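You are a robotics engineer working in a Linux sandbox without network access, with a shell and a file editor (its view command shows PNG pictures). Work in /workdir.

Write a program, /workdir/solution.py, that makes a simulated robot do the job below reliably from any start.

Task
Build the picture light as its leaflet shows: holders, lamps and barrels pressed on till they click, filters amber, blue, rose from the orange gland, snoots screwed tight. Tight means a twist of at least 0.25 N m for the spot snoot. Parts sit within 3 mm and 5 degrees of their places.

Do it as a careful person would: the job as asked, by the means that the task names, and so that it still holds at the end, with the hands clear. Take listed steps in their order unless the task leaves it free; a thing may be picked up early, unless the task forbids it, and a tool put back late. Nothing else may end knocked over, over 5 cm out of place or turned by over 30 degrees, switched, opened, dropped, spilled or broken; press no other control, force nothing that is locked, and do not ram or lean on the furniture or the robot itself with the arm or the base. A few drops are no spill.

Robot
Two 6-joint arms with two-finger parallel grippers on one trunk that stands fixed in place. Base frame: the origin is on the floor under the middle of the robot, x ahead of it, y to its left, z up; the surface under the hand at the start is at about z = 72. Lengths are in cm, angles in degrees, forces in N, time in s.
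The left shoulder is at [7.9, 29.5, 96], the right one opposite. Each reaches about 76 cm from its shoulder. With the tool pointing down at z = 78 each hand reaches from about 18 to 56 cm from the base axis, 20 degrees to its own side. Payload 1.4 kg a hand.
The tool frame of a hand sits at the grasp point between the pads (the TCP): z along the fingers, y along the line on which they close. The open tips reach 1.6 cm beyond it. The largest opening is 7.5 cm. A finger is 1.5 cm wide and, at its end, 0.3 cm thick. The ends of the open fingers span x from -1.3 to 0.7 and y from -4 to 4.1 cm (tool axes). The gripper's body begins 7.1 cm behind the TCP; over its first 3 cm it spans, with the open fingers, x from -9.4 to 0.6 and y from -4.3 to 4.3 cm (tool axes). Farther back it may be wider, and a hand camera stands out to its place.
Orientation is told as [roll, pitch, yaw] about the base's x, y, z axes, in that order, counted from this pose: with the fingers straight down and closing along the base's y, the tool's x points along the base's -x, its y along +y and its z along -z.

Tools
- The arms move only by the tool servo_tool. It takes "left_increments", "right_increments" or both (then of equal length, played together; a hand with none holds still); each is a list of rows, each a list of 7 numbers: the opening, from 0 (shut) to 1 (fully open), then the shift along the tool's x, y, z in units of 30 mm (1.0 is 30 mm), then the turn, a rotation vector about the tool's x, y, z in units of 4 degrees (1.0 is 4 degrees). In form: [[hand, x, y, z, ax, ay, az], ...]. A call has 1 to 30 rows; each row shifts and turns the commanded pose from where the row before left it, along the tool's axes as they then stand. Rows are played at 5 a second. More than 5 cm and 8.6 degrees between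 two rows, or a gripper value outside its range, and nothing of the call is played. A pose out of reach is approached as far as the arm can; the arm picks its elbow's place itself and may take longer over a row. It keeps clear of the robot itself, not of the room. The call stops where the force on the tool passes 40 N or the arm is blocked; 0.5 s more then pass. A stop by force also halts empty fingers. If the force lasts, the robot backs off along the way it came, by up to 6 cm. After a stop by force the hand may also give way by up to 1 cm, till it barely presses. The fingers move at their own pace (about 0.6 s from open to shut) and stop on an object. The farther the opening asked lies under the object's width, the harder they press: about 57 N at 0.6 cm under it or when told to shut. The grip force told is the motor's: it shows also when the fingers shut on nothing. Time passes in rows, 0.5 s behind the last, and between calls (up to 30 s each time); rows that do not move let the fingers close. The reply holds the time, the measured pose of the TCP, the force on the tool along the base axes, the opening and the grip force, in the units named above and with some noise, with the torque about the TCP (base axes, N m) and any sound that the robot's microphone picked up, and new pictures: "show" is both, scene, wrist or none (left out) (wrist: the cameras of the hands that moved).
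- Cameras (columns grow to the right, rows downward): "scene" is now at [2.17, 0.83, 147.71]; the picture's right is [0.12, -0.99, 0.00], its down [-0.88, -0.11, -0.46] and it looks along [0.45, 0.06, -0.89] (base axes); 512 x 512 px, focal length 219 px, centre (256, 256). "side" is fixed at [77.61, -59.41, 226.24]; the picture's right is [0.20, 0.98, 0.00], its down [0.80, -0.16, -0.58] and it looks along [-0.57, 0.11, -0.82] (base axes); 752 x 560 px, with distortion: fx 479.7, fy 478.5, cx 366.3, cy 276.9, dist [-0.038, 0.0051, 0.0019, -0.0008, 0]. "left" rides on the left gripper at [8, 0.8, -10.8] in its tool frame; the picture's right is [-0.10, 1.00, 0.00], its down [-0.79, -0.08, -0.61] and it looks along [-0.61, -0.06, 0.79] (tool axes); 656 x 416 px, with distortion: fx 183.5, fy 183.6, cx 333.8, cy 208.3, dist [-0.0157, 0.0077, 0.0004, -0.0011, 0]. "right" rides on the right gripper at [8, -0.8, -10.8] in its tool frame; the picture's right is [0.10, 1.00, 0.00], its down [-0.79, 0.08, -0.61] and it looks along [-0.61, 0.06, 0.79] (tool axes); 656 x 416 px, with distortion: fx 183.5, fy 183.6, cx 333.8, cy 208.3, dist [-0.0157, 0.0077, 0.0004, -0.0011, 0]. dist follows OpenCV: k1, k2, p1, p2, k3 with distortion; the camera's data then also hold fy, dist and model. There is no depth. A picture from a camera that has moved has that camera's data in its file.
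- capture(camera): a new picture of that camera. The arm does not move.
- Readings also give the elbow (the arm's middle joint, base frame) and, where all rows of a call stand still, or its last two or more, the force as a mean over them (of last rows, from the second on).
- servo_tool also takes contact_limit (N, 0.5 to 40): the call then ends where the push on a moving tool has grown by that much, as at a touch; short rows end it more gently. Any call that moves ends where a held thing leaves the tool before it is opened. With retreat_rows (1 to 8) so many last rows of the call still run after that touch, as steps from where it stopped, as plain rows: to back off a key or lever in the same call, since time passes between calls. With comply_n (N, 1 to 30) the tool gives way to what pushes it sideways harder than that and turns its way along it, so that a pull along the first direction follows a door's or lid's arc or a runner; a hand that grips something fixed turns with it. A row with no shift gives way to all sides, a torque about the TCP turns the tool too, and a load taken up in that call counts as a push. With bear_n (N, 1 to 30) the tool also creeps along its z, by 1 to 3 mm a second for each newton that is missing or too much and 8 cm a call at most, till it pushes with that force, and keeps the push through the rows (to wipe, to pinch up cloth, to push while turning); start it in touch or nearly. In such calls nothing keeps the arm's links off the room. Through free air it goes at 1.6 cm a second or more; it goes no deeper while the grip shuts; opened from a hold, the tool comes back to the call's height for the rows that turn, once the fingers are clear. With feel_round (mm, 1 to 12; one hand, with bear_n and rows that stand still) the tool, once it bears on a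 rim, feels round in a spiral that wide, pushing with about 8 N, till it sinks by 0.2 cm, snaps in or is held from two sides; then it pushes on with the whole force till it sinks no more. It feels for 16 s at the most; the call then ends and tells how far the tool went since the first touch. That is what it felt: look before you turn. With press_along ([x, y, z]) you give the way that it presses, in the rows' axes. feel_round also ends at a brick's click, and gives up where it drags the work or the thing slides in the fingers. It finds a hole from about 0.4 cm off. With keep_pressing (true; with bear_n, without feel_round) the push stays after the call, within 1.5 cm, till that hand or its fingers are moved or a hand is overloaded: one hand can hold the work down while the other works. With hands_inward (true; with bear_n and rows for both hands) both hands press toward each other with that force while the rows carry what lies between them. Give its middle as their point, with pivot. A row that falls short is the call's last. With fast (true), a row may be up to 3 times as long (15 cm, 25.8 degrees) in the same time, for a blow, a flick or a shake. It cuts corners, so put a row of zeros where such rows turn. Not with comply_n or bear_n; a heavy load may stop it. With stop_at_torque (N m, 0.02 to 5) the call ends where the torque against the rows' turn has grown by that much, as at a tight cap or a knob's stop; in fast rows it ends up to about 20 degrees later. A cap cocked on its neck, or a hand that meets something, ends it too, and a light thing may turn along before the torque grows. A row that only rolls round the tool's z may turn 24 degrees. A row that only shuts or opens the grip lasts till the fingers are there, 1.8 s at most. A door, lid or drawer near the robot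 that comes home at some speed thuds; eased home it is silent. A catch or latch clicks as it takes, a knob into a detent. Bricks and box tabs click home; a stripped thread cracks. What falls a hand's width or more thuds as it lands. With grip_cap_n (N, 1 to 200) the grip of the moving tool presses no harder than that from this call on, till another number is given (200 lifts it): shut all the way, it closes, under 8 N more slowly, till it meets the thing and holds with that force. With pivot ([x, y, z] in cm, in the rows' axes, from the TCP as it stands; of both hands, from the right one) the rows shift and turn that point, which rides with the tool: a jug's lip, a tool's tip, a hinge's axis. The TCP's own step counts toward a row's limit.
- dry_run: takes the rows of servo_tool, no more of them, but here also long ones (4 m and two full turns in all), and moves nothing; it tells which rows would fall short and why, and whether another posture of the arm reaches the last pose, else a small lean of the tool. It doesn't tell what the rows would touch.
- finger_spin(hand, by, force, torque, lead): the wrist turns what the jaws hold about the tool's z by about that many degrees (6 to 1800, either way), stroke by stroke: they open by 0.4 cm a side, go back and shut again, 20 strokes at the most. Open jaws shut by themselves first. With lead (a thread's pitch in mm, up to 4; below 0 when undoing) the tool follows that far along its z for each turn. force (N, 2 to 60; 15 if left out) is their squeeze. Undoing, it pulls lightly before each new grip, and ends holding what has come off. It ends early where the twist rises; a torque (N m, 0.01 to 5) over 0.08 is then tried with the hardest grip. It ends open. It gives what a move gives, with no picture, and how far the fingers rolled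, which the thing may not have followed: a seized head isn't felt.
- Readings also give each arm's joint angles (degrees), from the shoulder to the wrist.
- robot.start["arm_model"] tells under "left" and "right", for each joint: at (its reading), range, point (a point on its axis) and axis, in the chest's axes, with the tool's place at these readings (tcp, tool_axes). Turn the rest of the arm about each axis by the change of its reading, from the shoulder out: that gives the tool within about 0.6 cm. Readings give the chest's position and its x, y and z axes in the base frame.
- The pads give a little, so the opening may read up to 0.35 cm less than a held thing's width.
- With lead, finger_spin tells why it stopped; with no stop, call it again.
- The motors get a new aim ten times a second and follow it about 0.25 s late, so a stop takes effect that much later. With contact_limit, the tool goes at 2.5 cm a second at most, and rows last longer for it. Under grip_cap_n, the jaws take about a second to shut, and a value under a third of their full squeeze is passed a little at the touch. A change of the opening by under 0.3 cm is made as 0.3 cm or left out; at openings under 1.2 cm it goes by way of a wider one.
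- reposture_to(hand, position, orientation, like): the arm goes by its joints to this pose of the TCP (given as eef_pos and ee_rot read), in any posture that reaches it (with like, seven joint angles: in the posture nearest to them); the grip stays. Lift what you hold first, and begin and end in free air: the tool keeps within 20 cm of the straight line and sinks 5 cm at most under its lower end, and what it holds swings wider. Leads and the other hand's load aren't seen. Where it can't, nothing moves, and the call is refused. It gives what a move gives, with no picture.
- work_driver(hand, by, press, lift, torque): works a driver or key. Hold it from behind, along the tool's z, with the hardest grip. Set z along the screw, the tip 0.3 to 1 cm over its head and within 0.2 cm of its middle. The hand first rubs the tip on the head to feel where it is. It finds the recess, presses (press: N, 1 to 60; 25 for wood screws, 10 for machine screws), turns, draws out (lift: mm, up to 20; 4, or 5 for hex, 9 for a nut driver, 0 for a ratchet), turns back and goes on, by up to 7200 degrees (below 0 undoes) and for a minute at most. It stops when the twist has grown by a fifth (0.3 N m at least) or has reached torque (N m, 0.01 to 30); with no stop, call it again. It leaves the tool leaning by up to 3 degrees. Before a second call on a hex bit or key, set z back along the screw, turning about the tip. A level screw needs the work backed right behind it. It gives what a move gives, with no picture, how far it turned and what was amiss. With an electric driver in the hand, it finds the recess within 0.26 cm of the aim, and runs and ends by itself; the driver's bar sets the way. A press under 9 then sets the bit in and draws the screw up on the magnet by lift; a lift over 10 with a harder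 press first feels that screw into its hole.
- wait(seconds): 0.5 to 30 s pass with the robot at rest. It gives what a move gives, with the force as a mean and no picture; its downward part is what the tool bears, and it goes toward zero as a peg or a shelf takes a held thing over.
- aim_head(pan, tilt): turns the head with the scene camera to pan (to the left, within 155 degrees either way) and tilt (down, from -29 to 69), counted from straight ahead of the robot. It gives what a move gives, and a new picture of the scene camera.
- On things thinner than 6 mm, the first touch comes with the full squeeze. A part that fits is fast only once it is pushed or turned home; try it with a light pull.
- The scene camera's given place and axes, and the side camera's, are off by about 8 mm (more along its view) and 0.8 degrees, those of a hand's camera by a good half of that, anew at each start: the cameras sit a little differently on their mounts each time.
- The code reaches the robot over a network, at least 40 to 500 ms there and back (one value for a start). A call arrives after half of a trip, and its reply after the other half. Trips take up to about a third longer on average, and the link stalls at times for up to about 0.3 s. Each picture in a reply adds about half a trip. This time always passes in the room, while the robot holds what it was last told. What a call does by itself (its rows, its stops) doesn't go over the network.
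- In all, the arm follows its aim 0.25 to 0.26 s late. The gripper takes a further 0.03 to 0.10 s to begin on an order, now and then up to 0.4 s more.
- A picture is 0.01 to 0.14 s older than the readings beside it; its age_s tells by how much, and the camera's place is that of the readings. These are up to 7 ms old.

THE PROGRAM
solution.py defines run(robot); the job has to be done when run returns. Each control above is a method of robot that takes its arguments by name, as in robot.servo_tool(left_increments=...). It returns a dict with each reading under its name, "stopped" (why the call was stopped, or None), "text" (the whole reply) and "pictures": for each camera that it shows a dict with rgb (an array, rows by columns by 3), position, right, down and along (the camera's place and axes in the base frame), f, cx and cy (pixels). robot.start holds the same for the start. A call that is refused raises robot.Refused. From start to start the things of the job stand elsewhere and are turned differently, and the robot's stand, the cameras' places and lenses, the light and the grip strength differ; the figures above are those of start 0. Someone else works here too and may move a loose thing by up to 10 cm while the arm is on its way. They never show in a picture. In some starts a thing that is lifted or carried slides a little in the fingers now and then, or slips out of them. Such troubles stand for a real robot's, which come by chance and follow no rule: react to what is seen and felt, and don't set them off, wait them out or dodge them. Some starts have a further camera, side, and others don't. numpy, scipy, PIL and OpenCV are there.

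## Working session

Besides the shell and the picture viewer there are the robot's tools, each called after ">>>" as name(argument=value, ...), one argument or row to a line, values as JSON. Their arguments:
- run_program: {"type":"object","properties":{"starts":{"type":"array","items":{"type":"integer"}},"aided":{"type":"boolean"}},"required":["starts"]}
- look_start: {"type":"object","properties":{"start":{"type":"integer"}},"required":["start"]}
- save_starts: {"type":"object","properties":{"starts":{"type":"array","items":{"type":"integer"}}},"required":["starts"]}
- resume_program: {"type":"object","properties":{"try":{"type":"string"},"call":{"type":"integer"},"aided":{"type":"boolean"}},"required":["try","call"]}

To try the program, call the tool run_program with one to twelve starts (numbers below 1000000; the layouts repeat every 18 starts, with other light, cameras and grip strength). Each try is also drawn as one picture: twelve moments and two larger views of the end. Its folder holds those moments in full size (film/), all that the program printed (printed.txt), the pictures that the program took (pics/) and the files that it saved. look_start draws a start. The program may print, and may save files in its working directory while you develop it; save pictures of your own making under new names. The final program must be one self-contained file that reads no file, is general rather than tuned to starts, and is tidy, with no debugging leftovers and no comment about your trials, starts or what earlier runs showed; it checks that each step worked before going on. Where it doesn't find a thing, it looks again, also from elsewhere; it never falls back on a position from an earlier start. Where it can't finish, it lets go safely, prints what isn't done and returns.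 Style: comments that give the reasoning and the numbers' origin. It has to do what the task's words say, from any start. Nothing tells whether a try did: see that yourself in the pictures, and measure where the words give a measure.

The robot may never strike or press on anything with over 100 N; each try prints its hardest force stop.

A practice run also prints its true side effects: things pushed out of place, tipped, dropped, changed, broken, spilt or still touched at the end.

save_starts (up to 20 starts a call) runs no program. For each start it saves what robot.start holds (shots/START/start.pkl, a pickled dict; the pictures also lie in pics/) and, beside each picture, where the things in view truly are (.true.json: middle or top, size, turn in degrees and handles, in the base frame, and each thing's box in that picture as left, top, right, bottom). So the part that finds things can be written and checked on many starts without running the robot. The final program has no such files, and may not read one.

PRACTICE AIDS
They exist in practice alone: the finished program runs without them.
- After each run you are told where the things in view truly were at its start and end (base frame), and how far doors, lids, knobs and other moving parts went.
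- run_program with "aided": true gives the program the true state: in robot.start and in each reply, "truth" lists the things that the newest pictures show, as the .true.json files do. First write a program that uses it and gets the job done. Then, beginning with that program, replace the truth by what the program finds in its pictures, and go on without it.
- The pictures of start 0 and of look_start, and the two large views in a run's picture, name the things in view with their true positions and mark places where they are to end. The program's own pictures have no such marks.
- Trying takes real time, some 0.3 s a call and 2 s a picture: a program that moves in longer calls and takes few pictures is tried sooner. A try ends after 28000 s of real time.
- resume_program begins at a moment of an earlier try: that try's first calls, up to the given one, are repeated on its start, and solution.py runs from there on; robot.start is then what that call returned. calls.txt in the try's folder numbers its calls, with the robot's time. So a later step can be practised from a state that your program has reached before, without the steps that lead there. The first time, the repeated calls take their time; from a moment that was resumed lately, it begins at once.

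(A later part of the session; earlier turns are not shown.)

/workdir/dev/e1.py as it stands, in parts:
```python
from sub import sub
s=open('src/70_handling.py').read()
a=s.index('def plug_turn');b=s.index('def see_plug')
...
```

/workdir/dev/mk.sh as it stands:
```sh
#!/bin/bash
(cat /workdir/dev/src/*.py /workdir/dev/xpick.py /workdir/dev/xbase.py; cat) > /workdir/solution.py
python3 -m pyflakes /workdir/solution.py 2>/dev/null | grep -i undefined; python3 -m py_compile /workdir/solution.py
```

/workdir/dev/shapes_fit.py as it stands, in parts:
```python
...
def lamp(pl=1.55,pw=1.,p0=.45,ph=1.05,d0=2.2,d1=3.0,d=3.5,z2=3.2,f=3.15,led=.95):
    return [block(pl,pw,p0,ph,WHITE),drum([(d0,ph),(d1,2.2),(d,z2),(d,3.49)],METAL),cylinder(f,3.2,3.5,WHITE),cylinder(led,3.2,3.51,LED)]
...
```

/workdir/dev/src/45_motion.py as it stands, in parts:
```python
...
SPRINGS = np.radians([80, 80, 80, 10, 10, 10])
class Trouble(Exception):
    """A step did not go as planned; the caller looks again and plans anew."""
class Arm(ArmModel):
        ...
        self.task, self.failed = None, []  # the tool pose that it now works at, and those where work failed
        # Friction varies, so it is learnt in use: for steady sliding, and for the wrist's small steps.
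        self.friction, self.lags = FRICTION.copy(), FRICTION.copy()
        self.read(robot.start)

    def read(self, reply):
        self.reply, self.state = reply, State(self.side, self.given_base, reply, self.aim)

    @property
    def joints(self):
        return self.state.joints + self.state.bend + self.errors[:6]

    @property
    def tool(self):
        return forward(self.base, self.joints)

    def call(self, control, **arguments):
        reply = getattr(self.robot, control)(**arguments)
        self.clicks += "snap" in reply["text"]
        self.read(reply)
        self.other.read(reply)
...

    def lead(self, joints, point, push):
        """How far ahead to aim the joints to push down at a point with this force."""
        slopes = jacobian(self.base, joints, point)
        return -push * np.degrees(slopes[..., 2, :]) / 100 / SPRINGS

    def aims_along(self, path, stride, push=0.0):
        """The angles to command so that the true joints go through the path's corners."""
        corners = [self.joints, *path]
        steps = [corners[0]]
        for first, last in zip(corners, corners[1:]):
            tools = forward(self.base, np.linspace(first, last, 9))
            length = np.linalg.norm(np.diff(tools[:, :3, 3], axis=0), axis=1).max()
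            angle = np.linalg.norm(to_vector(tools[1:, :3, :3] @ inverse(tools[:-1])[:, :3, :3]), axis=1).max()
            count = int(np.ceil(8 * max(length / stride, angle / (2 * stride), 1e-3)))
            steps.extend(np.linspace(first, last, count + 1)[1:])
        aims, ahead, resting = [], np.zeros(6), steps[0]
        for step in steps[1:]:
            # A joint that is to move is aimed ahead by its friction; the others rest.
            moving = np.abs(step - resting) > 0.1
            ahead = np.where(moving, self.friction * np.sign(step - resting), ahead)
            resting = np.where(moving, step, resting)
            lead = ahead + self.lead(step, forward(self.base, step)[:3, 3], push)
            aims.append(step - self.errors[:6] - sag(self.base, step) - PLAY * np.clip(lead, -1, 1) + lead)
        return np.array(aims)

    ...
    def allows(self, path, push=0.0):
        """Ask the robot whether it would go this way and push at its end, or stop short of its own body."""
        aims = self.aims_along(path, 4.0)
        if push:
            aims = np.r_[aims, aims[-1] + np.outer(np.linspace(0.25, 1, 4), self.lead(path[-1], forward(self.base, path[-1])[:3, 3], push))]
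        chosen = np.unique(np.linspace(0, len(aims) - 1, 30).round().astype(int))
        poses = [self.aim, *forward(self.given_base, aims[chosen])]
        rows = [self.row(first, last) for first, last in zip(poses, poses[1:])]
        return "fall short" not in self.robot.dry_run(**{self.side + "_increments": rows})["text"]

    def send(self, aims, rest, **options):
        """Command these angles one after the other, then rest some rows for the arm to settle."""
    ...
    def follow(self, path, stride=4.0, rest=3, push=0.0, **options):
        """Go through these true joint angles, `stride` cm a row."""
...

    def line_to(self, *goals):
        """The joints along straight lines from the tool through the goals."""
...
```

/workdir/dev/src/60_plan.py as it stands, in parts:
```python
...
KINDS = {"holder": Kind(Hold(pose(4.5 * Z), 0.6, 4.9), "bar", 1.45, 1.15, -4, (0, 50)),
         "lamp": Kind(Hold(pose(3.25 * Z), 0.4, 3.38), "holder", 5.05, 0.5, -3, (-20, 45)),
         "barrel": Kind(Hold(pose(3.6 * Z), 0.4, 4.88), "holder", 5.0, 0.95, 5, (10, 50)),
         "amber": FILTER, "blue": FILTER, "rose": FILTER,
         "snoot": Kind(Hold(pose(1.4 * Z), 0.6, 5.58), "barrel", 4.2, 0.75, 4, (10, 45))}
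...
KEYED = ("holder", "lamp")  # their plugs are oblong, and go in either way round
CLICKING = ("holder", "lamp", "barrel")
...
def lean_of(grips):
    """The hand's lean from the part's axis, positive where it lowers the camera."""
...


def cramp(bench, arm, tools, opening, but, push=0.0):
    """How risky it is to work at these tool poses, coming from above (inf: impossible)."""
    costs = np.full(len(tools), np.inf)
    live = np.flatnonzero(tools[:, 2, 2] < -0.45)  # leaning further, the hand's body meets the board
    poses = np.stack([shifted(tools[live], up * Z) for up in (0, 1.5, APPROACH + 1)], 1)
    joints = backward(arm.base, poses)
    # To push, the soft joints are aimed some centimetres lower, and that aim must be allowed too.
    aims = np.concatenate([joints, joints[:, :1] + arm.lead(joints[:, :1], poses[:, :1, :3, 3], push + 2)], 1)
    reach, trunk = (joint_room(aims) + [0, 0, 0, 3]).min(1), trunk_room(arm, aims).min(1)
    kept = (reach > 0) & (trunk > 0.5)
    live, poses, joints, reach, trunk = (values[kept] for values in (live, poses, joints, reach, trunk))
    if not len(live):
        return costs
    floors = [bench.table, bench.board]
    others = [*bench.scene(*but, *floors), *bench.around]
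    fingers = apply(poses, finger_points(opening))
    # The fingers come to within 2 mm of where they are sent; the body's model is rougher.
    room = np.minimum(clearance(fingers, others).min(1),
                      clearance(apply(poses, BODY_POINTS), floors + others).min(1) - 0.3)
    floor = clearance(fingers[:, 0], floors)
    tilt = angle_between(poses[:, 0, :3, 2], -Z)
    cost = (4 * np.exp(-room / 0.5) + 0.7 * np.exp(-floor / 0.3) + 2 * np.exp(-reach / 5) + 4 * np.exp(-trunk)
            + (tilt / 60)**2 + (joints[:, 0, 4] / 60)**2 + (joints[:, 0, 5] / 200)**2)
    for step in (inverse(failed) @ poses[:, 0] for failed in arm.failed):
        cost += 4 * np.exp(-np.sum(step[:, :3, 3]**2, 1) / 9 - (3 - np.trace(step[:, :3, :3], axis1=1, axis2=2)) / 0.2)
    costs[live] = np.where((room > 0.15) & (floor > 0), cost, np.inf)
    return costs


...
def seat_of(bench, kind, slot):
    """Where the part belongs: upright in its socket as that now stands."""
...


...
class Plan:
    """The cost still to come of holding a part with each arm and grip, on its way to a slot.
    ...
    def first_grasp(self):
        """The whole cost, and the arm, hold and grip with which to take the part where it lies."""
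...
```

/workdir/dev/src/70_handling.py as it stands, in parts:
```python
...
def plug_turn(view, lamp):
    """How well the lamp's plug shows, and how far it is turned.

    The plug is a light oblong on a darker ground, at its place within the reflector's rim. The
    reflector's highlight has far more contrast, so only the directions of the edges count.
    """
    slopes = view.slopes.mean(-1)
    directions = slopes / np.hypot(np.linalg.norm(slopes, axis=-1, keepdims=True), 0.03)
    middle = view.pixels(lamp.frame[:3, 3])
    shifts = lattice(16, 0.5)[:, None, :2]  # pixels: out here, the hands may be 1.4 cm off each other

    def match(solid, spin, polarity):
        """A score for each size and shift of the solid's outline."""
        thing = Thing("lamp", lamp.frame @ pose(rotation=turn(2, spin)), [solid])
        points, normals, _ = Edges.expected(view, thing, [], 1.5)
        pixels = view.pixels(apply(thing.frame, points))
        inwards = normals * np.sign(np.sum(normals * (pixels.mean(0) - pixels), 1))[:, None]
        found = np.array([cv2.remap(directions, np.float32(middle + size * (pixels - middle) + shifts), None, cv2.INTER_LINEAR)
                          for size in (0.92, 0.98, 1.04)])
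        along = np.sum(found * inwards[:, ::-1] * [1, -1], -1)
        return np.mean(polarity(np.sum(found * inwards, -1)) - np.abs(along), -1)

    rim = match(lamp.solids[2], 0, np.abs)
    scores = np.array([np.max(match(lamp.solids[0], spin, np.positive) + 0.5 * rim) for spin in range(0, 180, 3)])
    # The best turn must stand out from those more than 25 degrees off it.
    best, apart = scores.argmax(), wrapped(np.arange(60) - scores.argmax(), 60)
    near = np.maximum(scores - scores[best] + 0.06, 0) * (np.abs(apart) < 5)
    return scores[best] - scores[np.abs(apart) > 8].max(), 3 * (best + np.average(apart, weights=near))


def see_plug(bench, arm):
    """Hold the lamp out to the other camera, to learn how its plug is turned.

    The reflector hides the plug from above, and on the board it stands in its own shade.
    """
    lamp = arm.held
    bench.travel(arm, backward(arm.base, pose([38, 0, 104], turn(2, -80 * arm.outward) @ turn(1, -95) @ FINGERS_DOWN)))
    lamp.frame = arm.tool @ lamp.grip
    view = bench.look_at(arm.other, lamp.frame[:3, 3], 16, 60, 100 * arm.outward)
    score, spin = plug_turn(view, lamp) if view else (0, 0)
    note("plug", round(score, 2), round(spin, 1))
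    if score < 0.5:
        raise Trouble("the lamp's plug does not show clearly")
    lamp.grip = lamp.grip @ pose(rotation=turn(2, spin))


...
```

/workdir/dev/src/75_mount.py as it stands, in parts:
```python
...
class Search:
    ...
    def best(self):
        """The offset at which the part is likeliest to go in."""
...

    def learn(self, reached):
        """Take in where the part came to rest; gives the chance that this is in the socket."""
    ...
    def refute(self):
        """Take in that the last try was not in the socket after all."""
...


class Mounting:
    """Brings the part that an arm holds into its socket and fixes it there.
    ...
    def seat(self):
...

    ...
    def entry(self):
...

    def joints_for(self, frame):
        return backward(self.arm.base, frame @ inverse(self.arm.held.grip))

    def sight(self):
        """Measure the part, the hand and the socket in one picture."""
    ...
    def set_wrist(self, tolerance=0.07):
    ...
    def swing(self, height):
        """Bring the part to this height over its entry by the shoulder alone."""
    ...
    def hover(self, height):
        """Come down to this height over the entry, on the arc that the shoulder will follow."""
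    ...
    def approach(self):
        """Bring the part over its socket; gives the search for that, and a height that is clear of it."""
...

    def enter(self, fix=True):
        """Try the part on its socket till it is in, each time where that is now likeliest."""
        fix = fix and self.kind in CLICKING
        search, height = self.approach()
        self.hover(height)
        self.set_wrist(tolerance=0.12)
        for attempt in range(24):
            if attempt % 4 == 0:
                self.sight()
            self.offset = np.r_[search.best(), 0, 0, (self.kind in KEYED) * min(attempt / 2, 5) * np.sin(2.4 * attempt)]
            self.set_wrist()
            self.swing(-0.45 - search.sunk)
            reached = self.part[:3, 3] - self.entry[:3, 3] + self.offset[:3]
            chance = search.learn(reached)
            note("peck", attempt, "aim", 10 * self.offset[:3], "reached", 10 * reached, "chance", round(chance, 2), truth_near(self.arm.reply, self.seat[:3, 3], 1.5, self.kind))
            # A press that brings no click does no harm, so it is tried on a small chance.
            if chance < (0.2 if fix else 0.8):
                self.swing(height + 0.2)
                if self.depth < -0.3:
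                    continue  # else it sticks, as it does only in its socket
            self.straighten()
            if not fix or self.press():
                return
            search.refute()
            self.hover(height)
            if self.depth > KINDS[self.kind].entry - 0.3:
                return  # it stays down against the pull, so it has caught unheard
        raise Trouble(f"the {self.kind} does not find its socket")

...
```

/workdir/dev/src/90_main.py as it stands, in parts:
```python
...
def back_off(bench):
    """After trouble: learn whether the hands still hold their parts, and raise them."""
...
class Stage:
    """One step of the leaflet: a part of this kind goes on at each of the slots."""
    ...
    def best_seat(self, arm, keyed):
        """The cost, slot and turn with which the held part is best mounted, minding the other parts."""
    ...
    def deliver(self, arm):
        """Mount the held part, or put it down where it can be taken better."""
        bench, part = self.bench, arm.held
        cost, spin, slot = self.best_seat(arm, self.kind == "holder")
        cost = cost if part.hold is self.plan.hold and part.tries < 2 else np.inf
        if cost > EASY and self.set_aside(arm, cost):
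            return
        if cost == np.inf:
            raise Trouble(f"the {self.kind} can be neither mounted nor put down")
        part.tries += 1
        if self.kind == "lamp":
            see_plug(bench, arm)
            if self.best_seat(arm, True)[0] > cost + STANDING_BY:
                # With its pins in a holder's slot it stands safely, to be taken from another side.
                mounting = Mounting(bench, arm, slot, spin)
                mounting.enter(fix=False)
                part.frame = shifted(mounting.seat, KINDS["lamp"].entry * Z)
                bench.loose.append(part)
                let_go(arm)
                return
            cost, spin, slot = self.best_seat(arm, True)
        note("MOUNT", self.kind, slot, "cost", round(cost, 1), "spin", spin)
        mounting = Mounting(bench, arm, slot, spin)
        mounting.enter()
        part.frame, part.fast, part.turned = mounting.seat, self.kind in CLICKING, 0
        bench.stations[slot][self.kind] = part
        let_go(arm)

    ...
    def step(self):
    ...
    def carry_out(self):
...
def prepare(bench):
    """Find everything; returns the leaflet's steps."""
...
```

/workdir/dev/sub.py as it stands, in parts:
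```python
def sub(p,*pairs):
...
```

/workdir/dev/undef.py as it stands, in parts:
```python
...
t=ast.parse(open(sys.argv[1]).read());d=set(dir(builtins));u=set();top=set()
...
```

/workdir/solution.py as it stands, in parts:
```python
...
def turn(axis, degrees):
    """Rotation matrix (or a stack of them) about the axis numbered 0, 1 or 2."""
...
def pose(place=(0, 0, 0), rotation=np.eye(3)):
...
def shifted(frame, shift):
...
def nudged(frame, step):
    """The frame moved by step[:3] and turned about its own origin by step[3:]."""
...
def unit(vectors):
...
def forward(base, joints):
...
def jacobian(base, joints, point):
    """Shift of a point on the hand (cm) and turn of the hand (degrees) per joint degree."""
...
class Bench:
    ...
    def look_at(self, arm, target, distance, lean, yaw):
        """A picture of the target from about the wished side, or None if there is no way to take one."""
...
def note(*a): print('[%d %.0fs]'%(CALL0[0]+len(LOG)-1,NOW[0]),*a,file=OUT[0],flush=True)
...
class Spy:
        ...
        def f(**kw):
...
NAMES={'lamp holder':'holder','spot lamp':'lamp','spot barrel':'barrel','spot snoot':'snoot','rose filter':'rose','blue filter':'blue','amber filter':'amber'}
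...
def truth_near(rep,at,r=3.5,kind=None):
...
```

```bash
cd /workdir/dev; cat > e2.py <<'E'
from sub import sub
sub('45_motion.py',
('''    def lead(self, joints, point, push):
        """How far ahead to aim the joints to push down at a point with this force."""
        slopes = jacobian(self.base, joints, point)
        return -push * np.degrees(slopes[..., 2, :]) / 100 / SPRINGS
''','''    def lead(self, joints, point, force):
        """How far ahead to aim the joints to press at a point with this force (or each of several)."""
        return np.degrees(force @ jacobian(self.base, joints, point)[..., :3, :]) / 100 / SPRINGS
'''),
('forward(self.base, step)[:3, 3], push)','forward(self.base, step)[:3, 3], -push * Z)'),
('forward(self.base, path[-1])[:3, 3], push))]','forward(self.base, path[-1])[:3, 3], -push * Z))]'))
sub('60_plan.py',('poses[:, :1, :3, 3], push + 2)','poses[:, :1, :3, 3], -(push + 2) * Z)'))
s=open('src/75_mount.py').read()
a=s.index('    def enter(self')
s=s[:a]+'''    def rise(self, height):
        """Swing up clear of the socket; a sticking shoulder may need telling twice."""
        for _ in range(2):
            if self.depth > -0.3:
                self.swing(height + 0.2)

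    def enter(self, fix=True):
        """Try the part on its socket till it is in, each time where that is now likeliest."""
        fix = fix and self.kind in CLICKING
        search, height = self.approach()
        self.hover(height)
        self.set_wrist(tolerance=0.12)
        for attempt in range(16):
            if attempt % 3 == 0:
                self.sight()
            self.offset = np.r_[search.best(), 0, 0, (self.kind in KEYED) * min(attempt / 2, 5) * np.sin(2.4 * attempt)]
            self.set_wrist()
            self.swing(-0.45 - search.sunk)
            reached = self.part[:3, 3] - self.entry[:3, 3] + self.offset[:3]
            chance = search.learn(reached)
            note("peck", attempt, "aim", 10 * self.offset[:3], "reached", 10 * reached, "chance", round(chance, 2), truth_near(self.arm.reply, self.seat[:3, 3], 1.5, self.kind))
            # A light press does no harm and often slips the part in, so it is tried on a small chance.
            if chance < (0.1 if fix else 0.6):
                self.rise(height)
                continue
            self.straighten()
            if self.press(attempt) if fix else self.height < KINDS[self.kind].entry - 0.25:
                return
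            search.refute()
            self.hover(height)
        raise Trouble(f"the {self.kind} does not find its socket")

    def straighten(self):
        """Tip the part upright about its lower end, which a light push keeps in the socket."""
        for _ in range(2):
            part = self.part
            tilt = np.degrees(np.cross(part[:3, 2], Z))
            if np.linalg.norm(tilt) > 1:
                path = [self.joints_for(nudged(part, np.r_[0, 0, 0, share * tilt])) for share in np.linspace(0.2, 1, 5)]
                self.arm.follow(path, 1.0, push=6)
                note("straight", np.degrees(np.cross(self.part[:3, 2], Z)), self.part[:3, 3] - self.seat[:3, 3], self.arm.state.force)

    def press(self, attempt):
        """Push straight down, harder and harder, till the part clicks."""
        arm = self.arm
        anchor, per_newton = arm.state.joints, arm.lead(arm.joints, self.part[:3, 3], -Z)
        force = 6
        for goal in (14, 22, 28, 33, 38, 44):
            try:
                arm.send(anchor + np.outer(np.linspace(force, goal, 4 if force else 9)[1:], per_newton), 2)
                force = goal
            except Trouble:
                force = 0  # the robot took the wrist's lag for a block, and has eased off
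            note("press", goal, self.part[:3, 3] - self.seat[:3, 3], arm.state.force, arm.clicks > self.clicks)
            # At 14 N, what is in its socket has sunk half way to its seat. A part on the rim is spared
            # the hard push, though less and less, since its height may be misjudged.
            on_rim = goal == 14 and self.height > 0.6 * KINDS[self.kind].entry + 0.08 + 0.02 * attempt
            if arm.clicks > self.clicks or on_rim or abs(arm.state.width - arm.held.hold.width) > 0.5:
                break
        if force:
            arm.send(anchor + np.outer(np.linspace(force, 2, 5)[1:], per_newton), 2)
        note("unloaded", self.part[:3, 3] - self.seat[:3, 3], arm.state.force)
        return arm.clicks > self.clicks
'''
s=s.replace('''    def joints_for(self''','''    @property
    def height(self):
        return self.part[2, 3] - self.seat[2, 3]

    def joints_for(self''')
open('src/75_mount.py','w').write(s)
sub('90_main.py',('part.frame, part.fast, part.turned = mounting.seat, self.kind','part.frame, part.fast, part.turned = seat_of(bench, self.kind, slot), self.kind'))
sub('70_handling.py',('''    view = bench.look_at(arm.other, lamp.frame[:3, 3], 16, 60, 100 * arm.outward)
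    score, spin = plug_turn(view, lamp) if view else (0, 0)
    note("plug", round(score, 2), round(spin, 1))
    if score < 0.5:
        raise Trouble("the lamp's plug does not show clearly")
    lamp.grip = lamp.grip @ pose(rotation=turn(2, spin))
''','''    for lean, yaw in ((60, 100), (50, 120), (60, 80)):
        view = bench.look_at(arm.other, lamp.frame[:3, 3], 16, lean, yaw * arm.outward)
        lead, spin = plug_turn(view, lamp) if view else (0, 0)
        note("plug", round(lead, 2), round(spin, 1))
        if lead > 0.15:
            lamp.grip = lamp.grip @ pose(rotation=turn(2, spin))
            return
    raise Trouble("the lamp's plug does not show clearly")
'''),('"""How well the lamp\'s plug shows, and how far it is turned.','"""How clearly the lamp\'s plug shows (0.2 to 0.7 if it does), and how far it is turned.'))
E
python3 e2.py
cat > xs.py <<'E'
def bear(M,forces):
    a=M.arm;a.send(a.state.joints+a.lead(a.joints,M.part[:3,3],np.array(forces)),2)
def tz(M):
    T=M.arm.reply.get('truth',[]);s=M.seat[:3,3]
    g=lambda n:min([t for t in T if NAMES.get(t['name'])==n] or [dict(centre=[0,0,0],tilt=0)],key=lambda t:np.linalg.norm(np.array(t['centre'])-s))
    a,b=g('snoot'),g('barrel');return '%.2f(%.1f t%s b%s)'%(M.height,a['centre'][2]-b['centre'][2]-3.53,a.get('tilt'),b.get('tilt'))
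def main(robot,B,S):
    order=prepare(B);rng=np.random.default_rng(int(robot.start['left_eef_pos'][0]*100));slot=int(rng.integers(3))
    for kind in ('holder','lamp','barrel','amber','snoot'):
        ps=[p for p in B.loose if p.kind==kind];ps.sort(key=lambda p:Plan(B,p,slot).first_grasp()[0])
        for p in ps[1:]: B.loose.remove(p);B.neighbours.append(p)
        st=Stage(B,kind,[slot])
        if kind!='snoot':
            if not st.carry_out(): return
    while not any(a.held for a in B.arms):
        try: st.step()
        except Trouble as t: note('TROUBLE',t);back_off(B)
    arm=[a for a in B.arms if a.held][0];cost,spin,slot=st.best_seat(arm,False)
    KINDS['snoot']=KINDS['snoot']._replace(tilt=7)
    M=Mounting(B,arm,slot,spin);search,height=M.approach();t0=NOW[0]
    out=unit((M.seat[:3,3]-arm.base[:3,3])*[1,1,0]);side=np.cross(Z,out)
    for n in range(28):
      try:
        v=n%4;e=(.2,.35,.05,.2,.35,.05,.2)[n//4];l=rng.choice([-.15,0,.15])
        M.offset[:3]=e*out+l*side
        M.hover(height);M.sight();M.set_wrist(.1);M.swing(-.6);r=M.part[:3,3]-M.seat[:3,3];o=[tz(M)]
        a=np.radians(45)*np.arange(1,17)[:,None];ramp=np.minimum(np.arange(1,17)/3,1)[:,None]
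        if v==0: bear(M,(ramp*(-3*out-5*Z))[:5])
        if v==1: bear(M,[*(ramp*(3*(np.cos(a)*out+np.sin(a)*side)-1.5*out-5*Z)),-2*out-5*Z])
        if v==2: bear(M,[*(ramp*(3*np.sin(a)*side-2.5*out-5*Z))])
        o.append(tz(M));M.straighten();o.append(tz(M))
        if M.height>.4: bear(M,[*(ramp*(3.5*(np.cos(a)*out+np.sin(a)*side)-5*Z)),-5*Z]);o.append(tz(M))
        note('TRIAL V%d'%v,'aim %.1f %.1f'%(10*e,10*l),'at %.1f %.1f'%(10*r@out,10*r@side),*o,'lean %.0f'%lean_of(arm.held.grip))
        arm.follow(arm.line_to(shifted(arm.tool,2.8*Z)),1.0)
        if NOW[0]>t0+520: break
      except Trouble as t:
        note('TROUBLE',t);back_off(B)
        if not arm.held: return
E
(cat xdo.py xs.py) | ./mk.sh; python3 undef.py ../solution.py
```

```text
undefined []
```

>>> run_program(
  starts=[65,67,69,58,56],
  aided=true,
)

```text
start 65: the program ran to its end; ended at 192 s after 117 calls; force stops 0; side effects: none; picture: runs/041_start65/film.png
truly, at the start (base frame, cm): ceiling bar middle [43.9, -2.3, 74.5], turned -88.0 degrees; amber filter middle [32.4, -8.0, 73.9], turned -178.0 degrees; blue filter middle [29.7, -16.3, 73.9], turned -144.0 degrees; rose filter middle [31.7, 14.5, 73.9], turned 29.0 degrees; lamp holder middle [37.2, -45.3, 73.9], turned -8.0 degrees; spot lamp middle [31.3, 6.4, 75.0], turned 43.0 degrees; spot barrel middle [28.4, -29.4, 75.7], turned 45.0 degrees; spot snoot middle [30.5, 32.6, 75.0], turned -179.0 degrees; lamp holder middle [53.3, -23.8, 76.2], turned 130.0 degrees; spot lamp middle [40.6, 19.4, 75.0], turned 120.0 degrees; spot barrel middle [43.1, -24.3, 75.7], turned -160.0 degrees; spot snoot middle [40.0, 32.7, 75.0], turned -179.0 degrees; lamp holder middle [50.7, -36.1, 76.3],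 turned -89.0 degrees; spot lamp middle [52.5, 12.3, 75.0], turned -106.0 degrees; spot barrel middle [54.9, -8.3, 75.7], turned 50.0 degrees; spot snoot middle [52.7, 19.5, 75.0], turned 11.0 degrees
truly, at the end (base frame, cm): ceiling bar middle [43.9, -2.3, 74.5], turned -88.0 degrees; amber filter middle [32.4, -8.0, 73.9], turned -178.0 degrees; blue filter middle [29.7, -16.3, 73.9], turned -144.0 degrees; rose filter middle [31.7, 14.5, 73.9], turned 29.0 degrees; lamp holder middle [37.2, -45.3, 73.9], turned -8.0 degrees; spot lamp middle [31.3, 6.4, 75.0], turned 43.0 degrees; spot barrel middle [28.4, -29.4, 75.7], turned 45.0 degrees; spot snoot middle [30.5, 32.6, 75.0], turned -179.0 degrees; lamp holder middle [53.3, -23.8, 76.2], turned 130.0 degrees; spot lamp middle [40.6, 19.4, 75.0], turned 120.0 degrees; spot barrel middle [43.1, -24.3, 75.7], turned -160.0 degrees; spot snoot middle [40.0, 32.7, 75.0], turned -179.0 degrees; lamp holder middle [44.3, -14.2, 77.6], turned -87.0 degrees; spot lamp middle [52.5, 12.3, 75.0], turned -106.0 degrees; spot barrel middle [54.9, -8.3, 75.7], turned 50.0 degrees; spot snoot middle [52.7, 19.5, 75.0], turned 11.0 degrees

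start 67: the program ran to its end; ended at 196 s after 117 calls; force stops 0; side effects: none; picture: runs/041_start67/film.png
truly, at the start (base frame, cm): ceiling bar middle [38.5, -3.4, 74.5], turned -93.0 degrees; amber filter middle [31.0, -2.8, 73.9], turned 9.0 degrees; blue filter middle [23.7, -12.5, 73.9], turned 44.0 degrees; rose filter middle [29.8, 16.7, 73.9], turned -92.0 degrees; lamp holder middle [24.8, -38.2, 76.3], turned -93.0 degrees; spot lamp middle [23.8, 26.3, 75.0], turned 52.0 degrees; spot barrel middle [23.0, -23.8, 75.7], turned 20.0 degrees; spot snoot middle [31.7, 32.5, 75.0], turned -95.0 degrees; lamp holder middle [34.2, -38.6, 76.3], turned -93.0 degrees; spot lamp middle [49.1, 33.6, 75.0], turned 42.0 degrees; spot barrel middle [39.9, -28.5, 75.7], turned -159.0 degrees; spot snoot middle [41.8, 28.1, 75.0], turned -5.0 degrees; lamp holder middle [44.4, -49.0, 73.9], turned 10.0 degrees; spot lamp middle [46.8, 21.3, 75.1], turned -93.0 degrees; spot barrel middle [47.6, -14.8, 75.7], turned 130.0 degrees; spot snoot middle [49.7, 8.3, 75.0], turned -39.0 degrees
truly, at the end (base frame, cm): ceiling bar middle [38.5, -3.4, 74.5], turned -93.0 degrees; amber filter middle [31.0, -2.8, 73.9], turned 9.0 degrees; blue filter middle [23.7, -12.5, 73.9], turned 44.0 degrees; rose filter middle [29.8, 16.7, 73.9], turned -92.0 degrees; lamp holder middle [24.8, -38.2, 76.3], turned -93.0 degrees; spot lamp middle [23.8, 26.3, 75.0], turned 52.0 degrees; spot barrel middle [23.0, -23.8, 75.7], turned 20.0 degrees; spot snoot middle [31.7, 32.5, 75.0], turned -95.0 degrees; lamp holder middle [38.0, -15.2, 77.7], turned -94.0 degrees; spot lamp middle [49.1, 33.6, 75.0], turned 42.0 degrees; spot barrel middle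 [39.9, -28.5, 75.7], turned -159.0 degrees; spot snoot middle [41.8, 28.1, 75.0], turned -5.0 degrees; lamp holder middle [44.4, -49.0, 73.9], turned 10.0 degrees; spot lamp middle [46.8, 21.3, 75.1], turned -93.0 degrees; spot barrel middle [47.6, -14.8, 75.7], turned 130.0 degrees; spot snoot middle [49.7, 8.3, 75.0], turned -39.0 degrees

start 69: the program ran to its end; ended at 207 s after 119 calls; force stops 0; side effects: none; picture: runs/041_start69/film.png
truly, at the start (base frame, cm): ceiling bar middle [35.6, -2.1, 74.5], turned -91.0 degrees; amber filter middle [47.0, -17.3, 73.9], turned -99.0 degrees; blue filter middle [19.2, -2.7, 73.9], turned -129.0 degrees; rose filter middle [47.6, 15.2, 73.9], turned -168.0 degrees; lamp holder middle [22.8, -37.2, 76.3], turned -91.0 degrees; spot lamp middle [25.2, 12.8, 75.0], turned 79.0 degrees; spot barrel middle [22.1, -24.4, 75.7], turned 128.0 degrees; spot snoot middle [24.4, 31.8, 75.0], turned 179.0 degrees; lamp holder middle [34.4, -56.5, 74.6], turned 169.0 degrees; spot lamp middle [29.3, 1.3, 75.0], turned 0.0 degrees; spot barrel middle [32.6, -24.2, 75.7], turned -47.0 degrees; spot snoot middle [33.2, 33.8, 75.0], turned 171.0 degrees; lamp holder middle [41.8, -37.6, 76.3], turned -91.0 degrees; spot lamp middle [35.8, 26.2, 75.0], turned -154.0 degrees; spot barrel middle [43.1, -28.2, 75.7], turned 118.0 degrees; spot snoot middle [42.2, 35.9, 75.0], turned 115.0 degrees
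truly, at the end (base frame, cm): ceiling bar middle [35.6, -2.1, 74.5], turned -91.0 degrees; amber filter middle [47.0, -17.3, 73.9], turned -99.0 degrees; blue filter middle [19.2, -2.7, 73.9], turned -129.0 degrees; rose filter middle [47.6, 15.2, 73.9], turned -168.0 degrees; lamp holder middle [22.8, -37.2, 76.3], turned -91.0 degrees; spot lamp middle [25.2, 12.8, 75.0], turned 79.0 degrees; spot barrel middle [22.1, -24.4, 75.7], turned 128.0 degrees; spot snoot middle [24.4, 31.8, 75.0], turned 179.0 degrees; lamp holder middle [34.4, -56.5, 74.6], turned 169.0 degrees; spot lamp middle [29.3, 1.3, 75.0], turned 0.0 degrees; spot barrel middle [32.6, -24.2, 75.7], turned -47.0 degrees; spot snoot middle [33.2, 33.8, 75.0], turned 171.0 degrees; lamp holder middle [35.9, 8.0, 77.6], turned -91.0 degrees; spot lamp middle [35.8, 26.2, 75.0], turned -154.0 degrees; spot barrel middle [43.1, -28.2, 75.7], turned 118.0 degrees; spot snoot middle [42.2, 35.9, 75.0], turned 115.0 degrees

start 58: the program ran to its end; ended at 217 s after 126 calls; force stops 0; side effects: none; picture: runs/041_start58/film.png
truly, at the start (base frame, cm): ceiling bar middle [45.2, 6.3, 74.5], turned -89.0 degrees; amber filter middle [56.2, 19.9, 73.9], turned -113.0 degrees; blue filter middle [32.2, -12.3, 73.9], turned 166.0 degrees; rose filter middle [31.8, 3.0, 73.9], turned 58.0 degrees; lamp holder middle [33.7, -29.3, 76.3], turned -89.0 degrees; spot lamp middle [30.9, 24.3, 75.0], turned -36.0 degrees; spot barrel middle [29.3, -22.0, 75.7], turned 117.0 degrees; spot snoot middle [28.5, 45.9, 74.6], turned -27.0 degrees; lamp holder middle [48.1, -21.4, 76.2], turned 113.0 degrees; spot lamp middle [55.8, 7.8, 75.0], turned 34.0 degrees; spot barrel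 middle [57.2, -19.4, 75.7], turned 38.0 degrees; spot snoot middle [42.1, 39.8, 75.0], turned -179.0 degrees; lamp holder middle [40.8, -19.3, 76.2], turned 88.0 degrees; spot lamp middle [41.2, 26.9, 74.5], turned -170.0 degrees; spot barrel middle [54.6, -11.2, 75.7], turned 48.0 degrees; spot snoot middle [53.4, 42.1, 75.0], turned -24.0 degrees
truly, at the end (base frame, cm): ceiling bar middle [45.2, 6.3, 74.5], turned -89.0 degrees; amber filter middle [56.2, 19.9, 73.9], turned -113.0 degrees; blue filter middle [32.2, -12.3, 73.9], turned 166.0 degrees; rose filter middle [31.8, 3.0, 73.9], turned 58.0 degrees; lamp holder middle [33.7, -29.3, 76.3], turned -89.0 degrees; spot lamp middle [30.9, 24.3, 75.0], turned -36.0 degrees; spot barrel middle [29.3, -22.0, 75.7], turned 117.0 degrees; spot snoot middle [28.5, 45.9, 74.6], turned -27.0 degrees; lamp holder middle [48.1, -21.4, 76.2], turned 113.0 degrees; spot lamp middle [55.8, 7.8, 75.0], turned 34.0 degrees; spot barrel middle [57.2, -19.4, 75.7], turned 38.0 degrees; spot snoot middle [42.1, 39.8, 75.0], turned -179.0 degrees; lamp holder middle [45.0, 16.4, 77.7], turned 91.0 degrees; spot lamp middle [41.2, 26.9, 74.5], turned -170.0 degrees; spot barrel middle [54.6, -11.2, 75.7], turned 48.0 degrees; lamp board middle [43.2, 5.4, 73.2], turned -89.0 degrees

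start 56: the program ran to its end; ended at 310 s after 149 calls; force stops 0; side effects: none; picture: runs/041_start56/film.png
truly, at the start (base frame, cm): ceiling bar middle [49.2, -1.8, 74.5], turned -92.0 degrees; amber filter middle [39.7, -5.0, 73.9], turned -83.0 degrees; blue filter middle [34.6, -14.9, 73.9], turned 1.0 degrees; rose filter middle [40.6, 8.2, 73.9], turned 99.0 degrees; lamp holder middle [36.6, -44.4, 74.4], turned 134.0 degrees; spot lamp middle [59.4, 14.1, 75.0], turned -118.0 degrees; spot barrel middle [32.8, -23.3, 75.7], turned 161.0 degrees; spot snoot middle [35.1, 35.5, 75.0], turned 80.0 degrees; lamp holder middle [46.0, -45.7, 73.9], turned 178.0 degrees; spot lamp middle [38.7, 15.2, 75.0], turned -124.0 degrees; spot barrel middle [46.0, -28.1, 75.7], turned -92.0 degrees; spot snoot middle [46.4, 31.4, 75.0], turned 168.0 degrees; lamp holder middle [60.8, -18.1, 76.2], turned -19.0 degrees; spot lamp middle [60.9, 1.3, 75.0], turned 122.0 degrees; spot barrel middle [58.4, -29.2, 75.7], turned -121.0 degrees; spot snoot middle [54.9, 33.8, 75.0], turned 169.0 degrees
truly, at the end (base frame, cm): ceiling bar middle [49.2, -1.8, 74.5], turned -92.0 degrees; amber filter middle [39.7, -5.0, 73.9], turned -83.0 degrees; blue filter middle [34.6, -14.9, 73.9], turned 1.0 degrees; rose filter middle [40.6, 8.2, 73.9], turned 99.0 degrees; lamp holder middle [36.6, -44.4, 74.3], turned 133.0 degrees; spot lamp middle [59.4, 14.1, 75.0], turned -118.0 degrees; spot barrel middle [32.8, -23.3, 75.7], turned 161.0 degrees; spot snoot middle [35.1, 35.5, 75.0], turned 80.0 degrees; lamp holder middle [46.0, -45.7, 73.9], turned 178.0 degrees; spot lamp middle [38.7, 15.2, 75.0], turned -124.0 degrees; spot barrel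 middle [46.0, -28.1, 75.7], turned -92.0 degrees; spot snoot middle [46.4, 31.4, 75.0], turned 168.0 degrees; lamp holder middle [49.1, -2.7, 77.7], turned 88.0 degrees; spot lamp middle [60.9, 1.3, 75.0], turned 122.0 degrees; spot barrel middle [58.4, -29.2, 75.7], turned -121.0 degrees; spot snoot middle [54.9, 33.8, 75.0], turned 169.0 degrees
```

```bash
cd /workdir/runs; tail -12 041_start65/out.txt | cut -c1-200; grep -h "RESULT" 041_*/out.txt
```

```text
    ~~~~^^^^^^^^^^^^^^^
  File "solution.py", line 2555, in main
    if not st.carry_out(): return
           ~~~~~~~~~~~~^^
  File "solution.py", line 2362, in carry_out
    after_step(self)
    ~~~~~~~~~~^^^^^^
  File "solution.py", line 2524, in after_step
    B.nck=n;checkpoint('n%d'%n,B.order)
                               ^^^^^^^
AttributeError: 'Bench' object has no attribute 'order'
[117 192s] real 431 cpu 116
[100 198s] RESULT holder t68 e0.3 dt-0 | holder t84 e0.4 dt-1 MISSING []
[98 158s] RESULT holder t0 e0.5 dt0 | lamp t68 e0.0 dt0 | snoot t19 e0.1 dt-1 MISSING []
[91 143s] RESULT holder t68 e0.4 dt-0 MISSING []
[91 144s] RESULT holder t68 e0.3 dt-0 MISSING []
[91 148s] RESULT holder t95 e0.3 dt-3 MISSING []
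```

```bash
cd /workdir/dev; echo "Bench.order=None" >> xdo.py; (cat xdo.py xs.py) | ./mk.sh; python3 undef.py ../solution.py; grep -h "peck\|press\|unloaded" ../runs/041_*/out.txt | cut -c1-120 | head -30
```

```text
undefined []
[117 243s] peck 0 aim [0. 0. 0.] reached [-0.93  1.61 -0.19] chance 0.12 holder[49.0, -2.6, 78.7] y86 t6
[119 248s] press 14 [-0.2   0.09  0.92] [ 1.83  0.34 13.75] False
[120 250s] unloaded [-0.1   0.22  1.22] [-1.94 -1.6   3.08]
[124 258s] peck 1 aim [ 0.  -0.4 -0.2] reached [-0.22 -0.07 -0.03] chance 0.17 holder[49.2, -2.8, 78.8] y86 t6
[126 263s] press 14 [-0.05 -0.16  0.89] [ 0.98  0.83 14.14] False
[127 265s] unloaded [ 0.15 -0.19  1.21] [-1.4  -0.54  3.68]
[131 273s] peck 2 aim [-0.4  -1.2  -0.45] reached [-0.81  0.05 -0.8 ] chance 0.06 holder[49.1, -2.8, 78.7] y85 t5
[135 280s] peck 3 aim [-0.4  -1.6  -0.79] reached [-0.71  0.26 -0.76] chance 0.06 holder[49.0, -2.8, 78.8] y87 t5
[142 294s] peck 4 aim [-0.4  -1.6  -0.99] reached [-1.54  0.16 -2.16] chance 0.14 holder[49.0, -2.8, 78.6] y87 t5
[144 299s] press 14 [-0.27 -0.    0.25] [ 0.73  0.04 10.87] False
[145 301s] press 22 [-0.49 -0.01 -0.24] [ 1.45  0.16 17.99] False
[146 303s] press 28 [-0.72 -0.23 -0.75] [-1.41 -0.94 22.08] True
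[147 305s] unloaded [-0.07 -0.09  0.06] [-2.43 -0.76  0.9 ]
[120 205s] peck 0 aim [0. 0. 0.] reached [-0.16 -0.95 -1.89] chance 0.45 
[122 209s] press 14 [-0.28  0.1   0.36] [ 1.06 -0.09 12.01] False
[123 211s] press 22 [-0.65  0.36 -0.19] [ 1.13  0.23 17.41] True
[124 213s] unloaded [-0.07 -0.15  0.1 ] [0.36 0.   2.01]
[110 179s] peck 0 aim [ 0.  0. -0.] reached [-0.45  0.24 -2.24] chance 0.65 holder[44.1, -14.2, 78.6] y-87 t4
[112 183s] press 14 [-0.03 -0.09  0.44] [ 0.44  0.25 11.21] False
[113 185s] press 22 [-0.09 -0.07 -0.08] [ 0.11  0.05 16.77] False
[114 186s] press 28 [-0.18 -0.1  -0.34] [ 0.99  1.19 22.54] True
[115 188s] unloaded [ 0.   -0.08  0.05] [-0.27  0.89  1.89]
[110 182s] peck 0 aim [ 0.  0. -0.] reached [ 0.06  0.87 -2.32] chance 0.61 holder[37.8, -15.3, 78.5] y-94 t3
[112 186s] press 14 [0.01 0.02 0.58] [-0.34 -0.02 11.31] False
[113 188s] press 22 [-0.05  0.07  0.07] [-0.84 -0.15 17.51] False
[114 190s] press 28 [-0.11  0.02 -0.1 ] [ 0.51  0.   22.57] True
[115 191s] unloaded [-0.03  0.14  0.18] [-0.18 -0.01  0.92]
[113 195s] peck 0 aim [0. 0. 0.] reached [ 0.72 -0.01 -2.04] chance 0.61 holder[35.8, 7.8, 78.6] y-91 t4
[115 199s] press 14 [-0.13  0.01  0.27] [ 0.65  0.33 11.41] False
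[116 200s] press 22 [-0.24 -0.18 -0.3 ] [ 0.08  0.93 18.04] True
```

>>> run_program(
  starts=[65,67,69,58],
  aided=true,
)

```text
start 65: the program ran to its end; ended at 455 s after 279 calls; force stops 0; side effects: light snoot0 is still touched; picture: runs/042_start65/film.png
truly, at the start (base frame, cm): ceiling bar middle [43.9, -2.3, 74.5], turned -88.0 degrees; amber filter middle [32.4, -8.0, 73.9], turned -178.0 degrees; blue filter middle [29.7, -16.3, 73.9], turned -144.0 degrees; rose filter middle [31.7, 14.5, 73.9], turned 29.0 degrees; lamp holder middle [37.2, -45.3, 73.9], turned -8.0 degrees; spot lamp middle [31.3, 6.4, 75.0], turned 43.0 degrees; spot barrel middle [28.4, -29.4, 75.7], turned 45.0 degrees; spot snoot middle [30.5, 32.6, 75.0], turned -179.0 degrees; lamp holder middle [53.3, -23.8, 76.2], turned 130.0 degrees; spot lamp middle [40.6, 19.4, 75.0], turned 120.0 degrees; spot barrel middle [43.1, -24.3, 75.7], turned -160.0 degrees; spot snoot middle [40.0, 32.7, 75.0], turned -179.0 degrees; lamp holder middle [50.7, -36.1, 76.3], turned -89.0 degrees; spot lamp middle [52.5, 12.3, 75.0], turned -106.0 degrees; spot barrel middle [54.9, -8.3, 75.7], turned 50.0 degrees; spot snoot middle [52.7, 19.5, 75.0], turned 11.0 degrees
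truly, at the end (base frame, cm): ceiling bar middle [43.9, -2.3, 74.5], turned -88.0 degrees; amber filter middle [44.0, -14.3, 85.1], turned 141.0 degrees; blue filter middle [29.7, -16.3, 73.9], turned -144.0 degrees; rose filter middle [31.7, 14.5, 73.9], turned 29.0 degrees; lamp holder middle [37.2, -45.3, 73.9], turned -8.0 degrees; spot barrel middle [28.4, -29.4, 75.7], turned 45.0 degrees; spot snoot middle [30.6, 32.7, 79.0], turned -179.0 degrees; lamp holder middle [53.3, -23.8, 76.2], turned 130.0 degrees; spot lamp middle [40.6, 19.4, 75.0], turned 120.0 degrees; spot barrel middle [44.3, -14.2, 82.1], turned 139.0 degrees; spot snoot middle [40.0, 32.7, 75.0], turned -179.0 degrees; lamp holder middle [44.3, -14.2, 77.6], turned -88.0 degrees; spot lamp middle [52.5, 12.3, 75.0], turned -106.0 degrees; spot barrel middle [54.9, -8.3, 75.7], turned 50.0 degrees; spot snoot middle [52.7, 19.5, 75.0], turned 11.0 degrees; bag sealer cord middle [31.4, 63.7, 86.4]

start 67: the program ran to its end; ended at 649 s after 379 calls; force stops 0; side effects: light lamp2 is still touched; picture: runs/042_start67/film.png
truly, at the start (base frame, cm): ceiling bar middle [38.5, -3.4, 74.5], turned -93.0 degrees; amber filter middle [31.0, -2.8, 73.9], turned 9.0 degrees; blue filter middle [23.7, -12.5, 73.9], turned 44.0 degrees; rose filter middle [29.8, 16.7, 73.9], turned -92.0 degrees; lamp holder middle [24.8, -38.2, 76.3], turned -93.0 degrees; spot lamp middle [23.8, 26.3, 75.0], turned 52.0 degrees; spot barrel middle [23.0, -23.8, 75.7], turned 20.0 degrees; spot snoot middle [31.7, 32.5, 75.0], turned -95.0 degrees; lamp holder middle [34.2, -38.6, 76.3], turned -93.0 degrees; spot lamp middle [49.1, 33.6, 75.0], turned 42.0 degrees; spot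 barrel middle [39.9, -28.5, 75.7], turned -159.0 degrees; spot snoot middle [41.8, 28.1, 75.0], turned -5.0 degrees; lamp holder middle [44.4, -49.0, 73.9], turned 10.0 degrees; spot lamp middle [46.8, 21.3, 75.1], turned -93.0 degrees; spot barrel middle [47.6, -14.8, 75.7], turned 130.0 degrees; spot snoot middle [49.7, 8.3, 75.0], turned -39.0 degrees
truly, at the end (base frame, cm): ceiling bar middle [38.5, -3.4, 74.5], turned -93.0 degrees; amber filter middle [31.0, -2.8, 73.9], turned 9.0 degrees; blue filter middle [23.7, -12.5, 73.9], turned 44.0 degrees; rose filter middle [29.8, 16.7, 73.9], turned -92.0 degrees; lamp holder middle [24.8, -38.2, 76.3], turned -93.0 degrees; spot lamp middle [23.8, 26.3, 75.0], turned 52.0 degrees; spot barrel middle [23.0, -23.8, 75.7], turned 20.0 degrees; spot snoot middle [31.7, 32.5, 75.0], turned -95.0 degrees; lamp holder middle [38.0, -15.3, 77.6], turned -92.0 degrees; spot lamp middle [49.1, 33.6, 75.0], turned 42.0 degrees; spot barrel middle [39.9, -28.5, 75.7], turned -159.0 degrees; spot snoot middle [41.8, 28.1, 75.0], turned -5.0 degrees; lamp holder middle [44.4, -49.0, 73.9], turned 10.0 degrees; spot lamp middle [37.6, -0.8, 103.6], turned -165.0 degrees; spot barrel middle [47.6, -14.8, 75.7], turned 130.0 degrees; spot snoot middle [49.7, 8.2, 75.0], turned -39.0 degrees

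start 69: the program ran to its end; ended at 957 s after 491 calls; force stops 0; side effects: light snoot1 is still touched; picture: runs/042_start69/film.png
truly, at the start (base frame, cm): ceiling bar middle [35.6, -2.1, 74.5], turned -91.0 degrees; amber filter middle [47.0, -17.3, 73.9], turned -99.0 degrees; blue filter middle [19.2, -2.7, 73.9], turned -129.0 degrees; rose filter middle [47.6, 15.2, 73.9], turned -168.0 degrees; lamp holder middle [22.8, -37.2, 76.3], turned -91.0 degrees; spot lamp middle [25.2, 12.8, 75.0], turned 79.0 degrees; spot barrel middle [22.1, -24.4, 75.7], turned 128.0 degrees; spot snoot middle [24.4, 31.8, 75.0], turned 179.0 degrees; lamp holder middle [34.4, -56.5, 74.6], turned 169.0 degrees; spot lamp middle [29.3, 1.3, 75.0], turned 0.0 degrees; spot barrel middle [32.6, -24.2, 75.7], turned -47.0 degrees; spot snoot middle [33.2, 33.8, 75.0], turned 171.0 degrees; lamp holder middle [41.8, -37.6, 76.3], turned -91.0 degrees; spot lamp middle [35.8, 26.2, 75.0], turned -154.0 degrees; spot barrel middle [43.1, -28.2, 75.7], turned 118.0 degrees; spot snoot middle [42.2, 35.9, 75.0], turned 115.0 degrees
truly, at the end (base frame, cm): ceiling bar middle [26.7, 4.2, 74.5], turned -69.0 degrees; amber filter middle [22.5, 13.4, 88.5], turned -63.0 degrees; blue filter middle [19.2, -2.7, 73.9], turned -129.0 degrees; rose filter middle [47.6, 15.2, 73.9], turned -168.0 degrees; lamp holder middle [22.8, -37.2, 76.3], turned -91.0 degrees; spot lamp middle [15.1, 16.4, 73.8], turned -94.0 degrees; spot barrel middle [22.1, -24.4, 75.7], turned 128.0 degrees; spot snoot middle [24.4, 31.8, 75.0], turned 179.0 degrees; lamp holder middle [34.4, -56.5, 74.6], turned 169.0 degrees; spot lamp middle [21.4, 3.5, 74.5], turned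 129.0 degrees; spot barrel middle [32.6, -24.2, 75.7], turned -47.0 degrees; spot snoot middle [22.5, 13.4, 89.7], turned 114.0 degrees; lamp holder middle [22.5, 13.5, 81.5], turned -71.0 degrees; spot lamp middle [22.5, 13.5, 85.3], turned -69.0 degrees; spot barrel middle [22.5, 13.4, 85.9], turned -169.0 degrees; spot snoot middle [42.2, 35.9, 75.0], turned 115.0 degrees

start 58: the program ran to its end; ended at 914 s after 478 calls; force stops 0; side effects: light snoot1 is still touched; picture: runs/042_start58/film.png
truly, at the start (base frame, cm): ceiling bar middle [45.2, 6.3, 74.5], turned -89.0 degrees; amber filter middle [56.2, 19.9, 73.9], turned -113.0 degrees; blue filter middle [32.2, -12.3, 73.9], turned 166.0 degrees; rose filter middle [31.8, 3.0, 73.9], turned 58.0 degrees; lamp holder middle [33.7, -29.3, 76.3], turned -89.0 degrees; spot lamp middle [30.9, 24.3, 75.0], turned -36.0 degrees; spot barrel middle [29.3, -22.0, 75.7], turned 117.0 degrees; spot snoot middle [28.5, 45.9, 74.6], turned -27.0 degrees; lamp holder middle [48.1, -21.4, 76.2], turned 113.0 degrees; spot lamp middle [55.8, 7.8, 75.0], turned 34.0 degrees; spot barrel middle [57.2, -19.4, 75.7], turned 38.0 degrees; spot snoot middle [42.1, 39.8, 75.0], turned -179.0 degrees; lamp holder middle [40.8, -19.3, 76.2], turned 88.0 degrees; spot lamp middle [41.2, 26.9, 74.5], turned -170.0 degrees; spot barrel middle [54.6, -11.2, 75.7], turned 48.0 degrees; spot snoot middle [53.4, 42.1, 75.0], turned -24.0 degrees
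truly, at the end (base frame, cm): ceiling bar middle [40.8, 9.3, 74.5], turned -77.0 degrees; amber filter middle [40.0, 19.1, 85.3], turned -124.0 degrees; blue filter middle [32.2, -12.3, 73.9], turned 166.0 degrees; rose filter middle [31.8, 3.0, 73.9], turned 58.0 degrees; lamp holder middle [33.7, -29.3, 76.3], turned -89.0 degrees; spot lamp middle [39.1, 19.3, 81.8], turned -78.0 degrees; spot barrel middle [39.4, 19.2, 82.8], turned -180.0 degrees; spot snoot middle [28.3, 46.0, 74.6], turned -28.0 degrees; lamp holder middle [48.1, -21.4, 76.2], turned 113.0 degrees; spot lamp middle [55.7, 7.8, 75.0], turned 34.0 degrees; spot barrel middle [57.2, -19.4, 75.7], turned 38.0 degrees; spot snoot middle [39.4, 19.6, 93.0], turned 160.0 degrees; lamp holder middle [38.8, 19.2, 78.0], turned 103.0 degrees; spot lamp middle [41.7, 27.7, 74.5], turned 164.0 degrees; spot barrel middle [54.6, -11.2, 75.7], turned 48.0 degrees; spot snoot middle [53.4, 42.1, 75.0], turned -24.0 degrees
```

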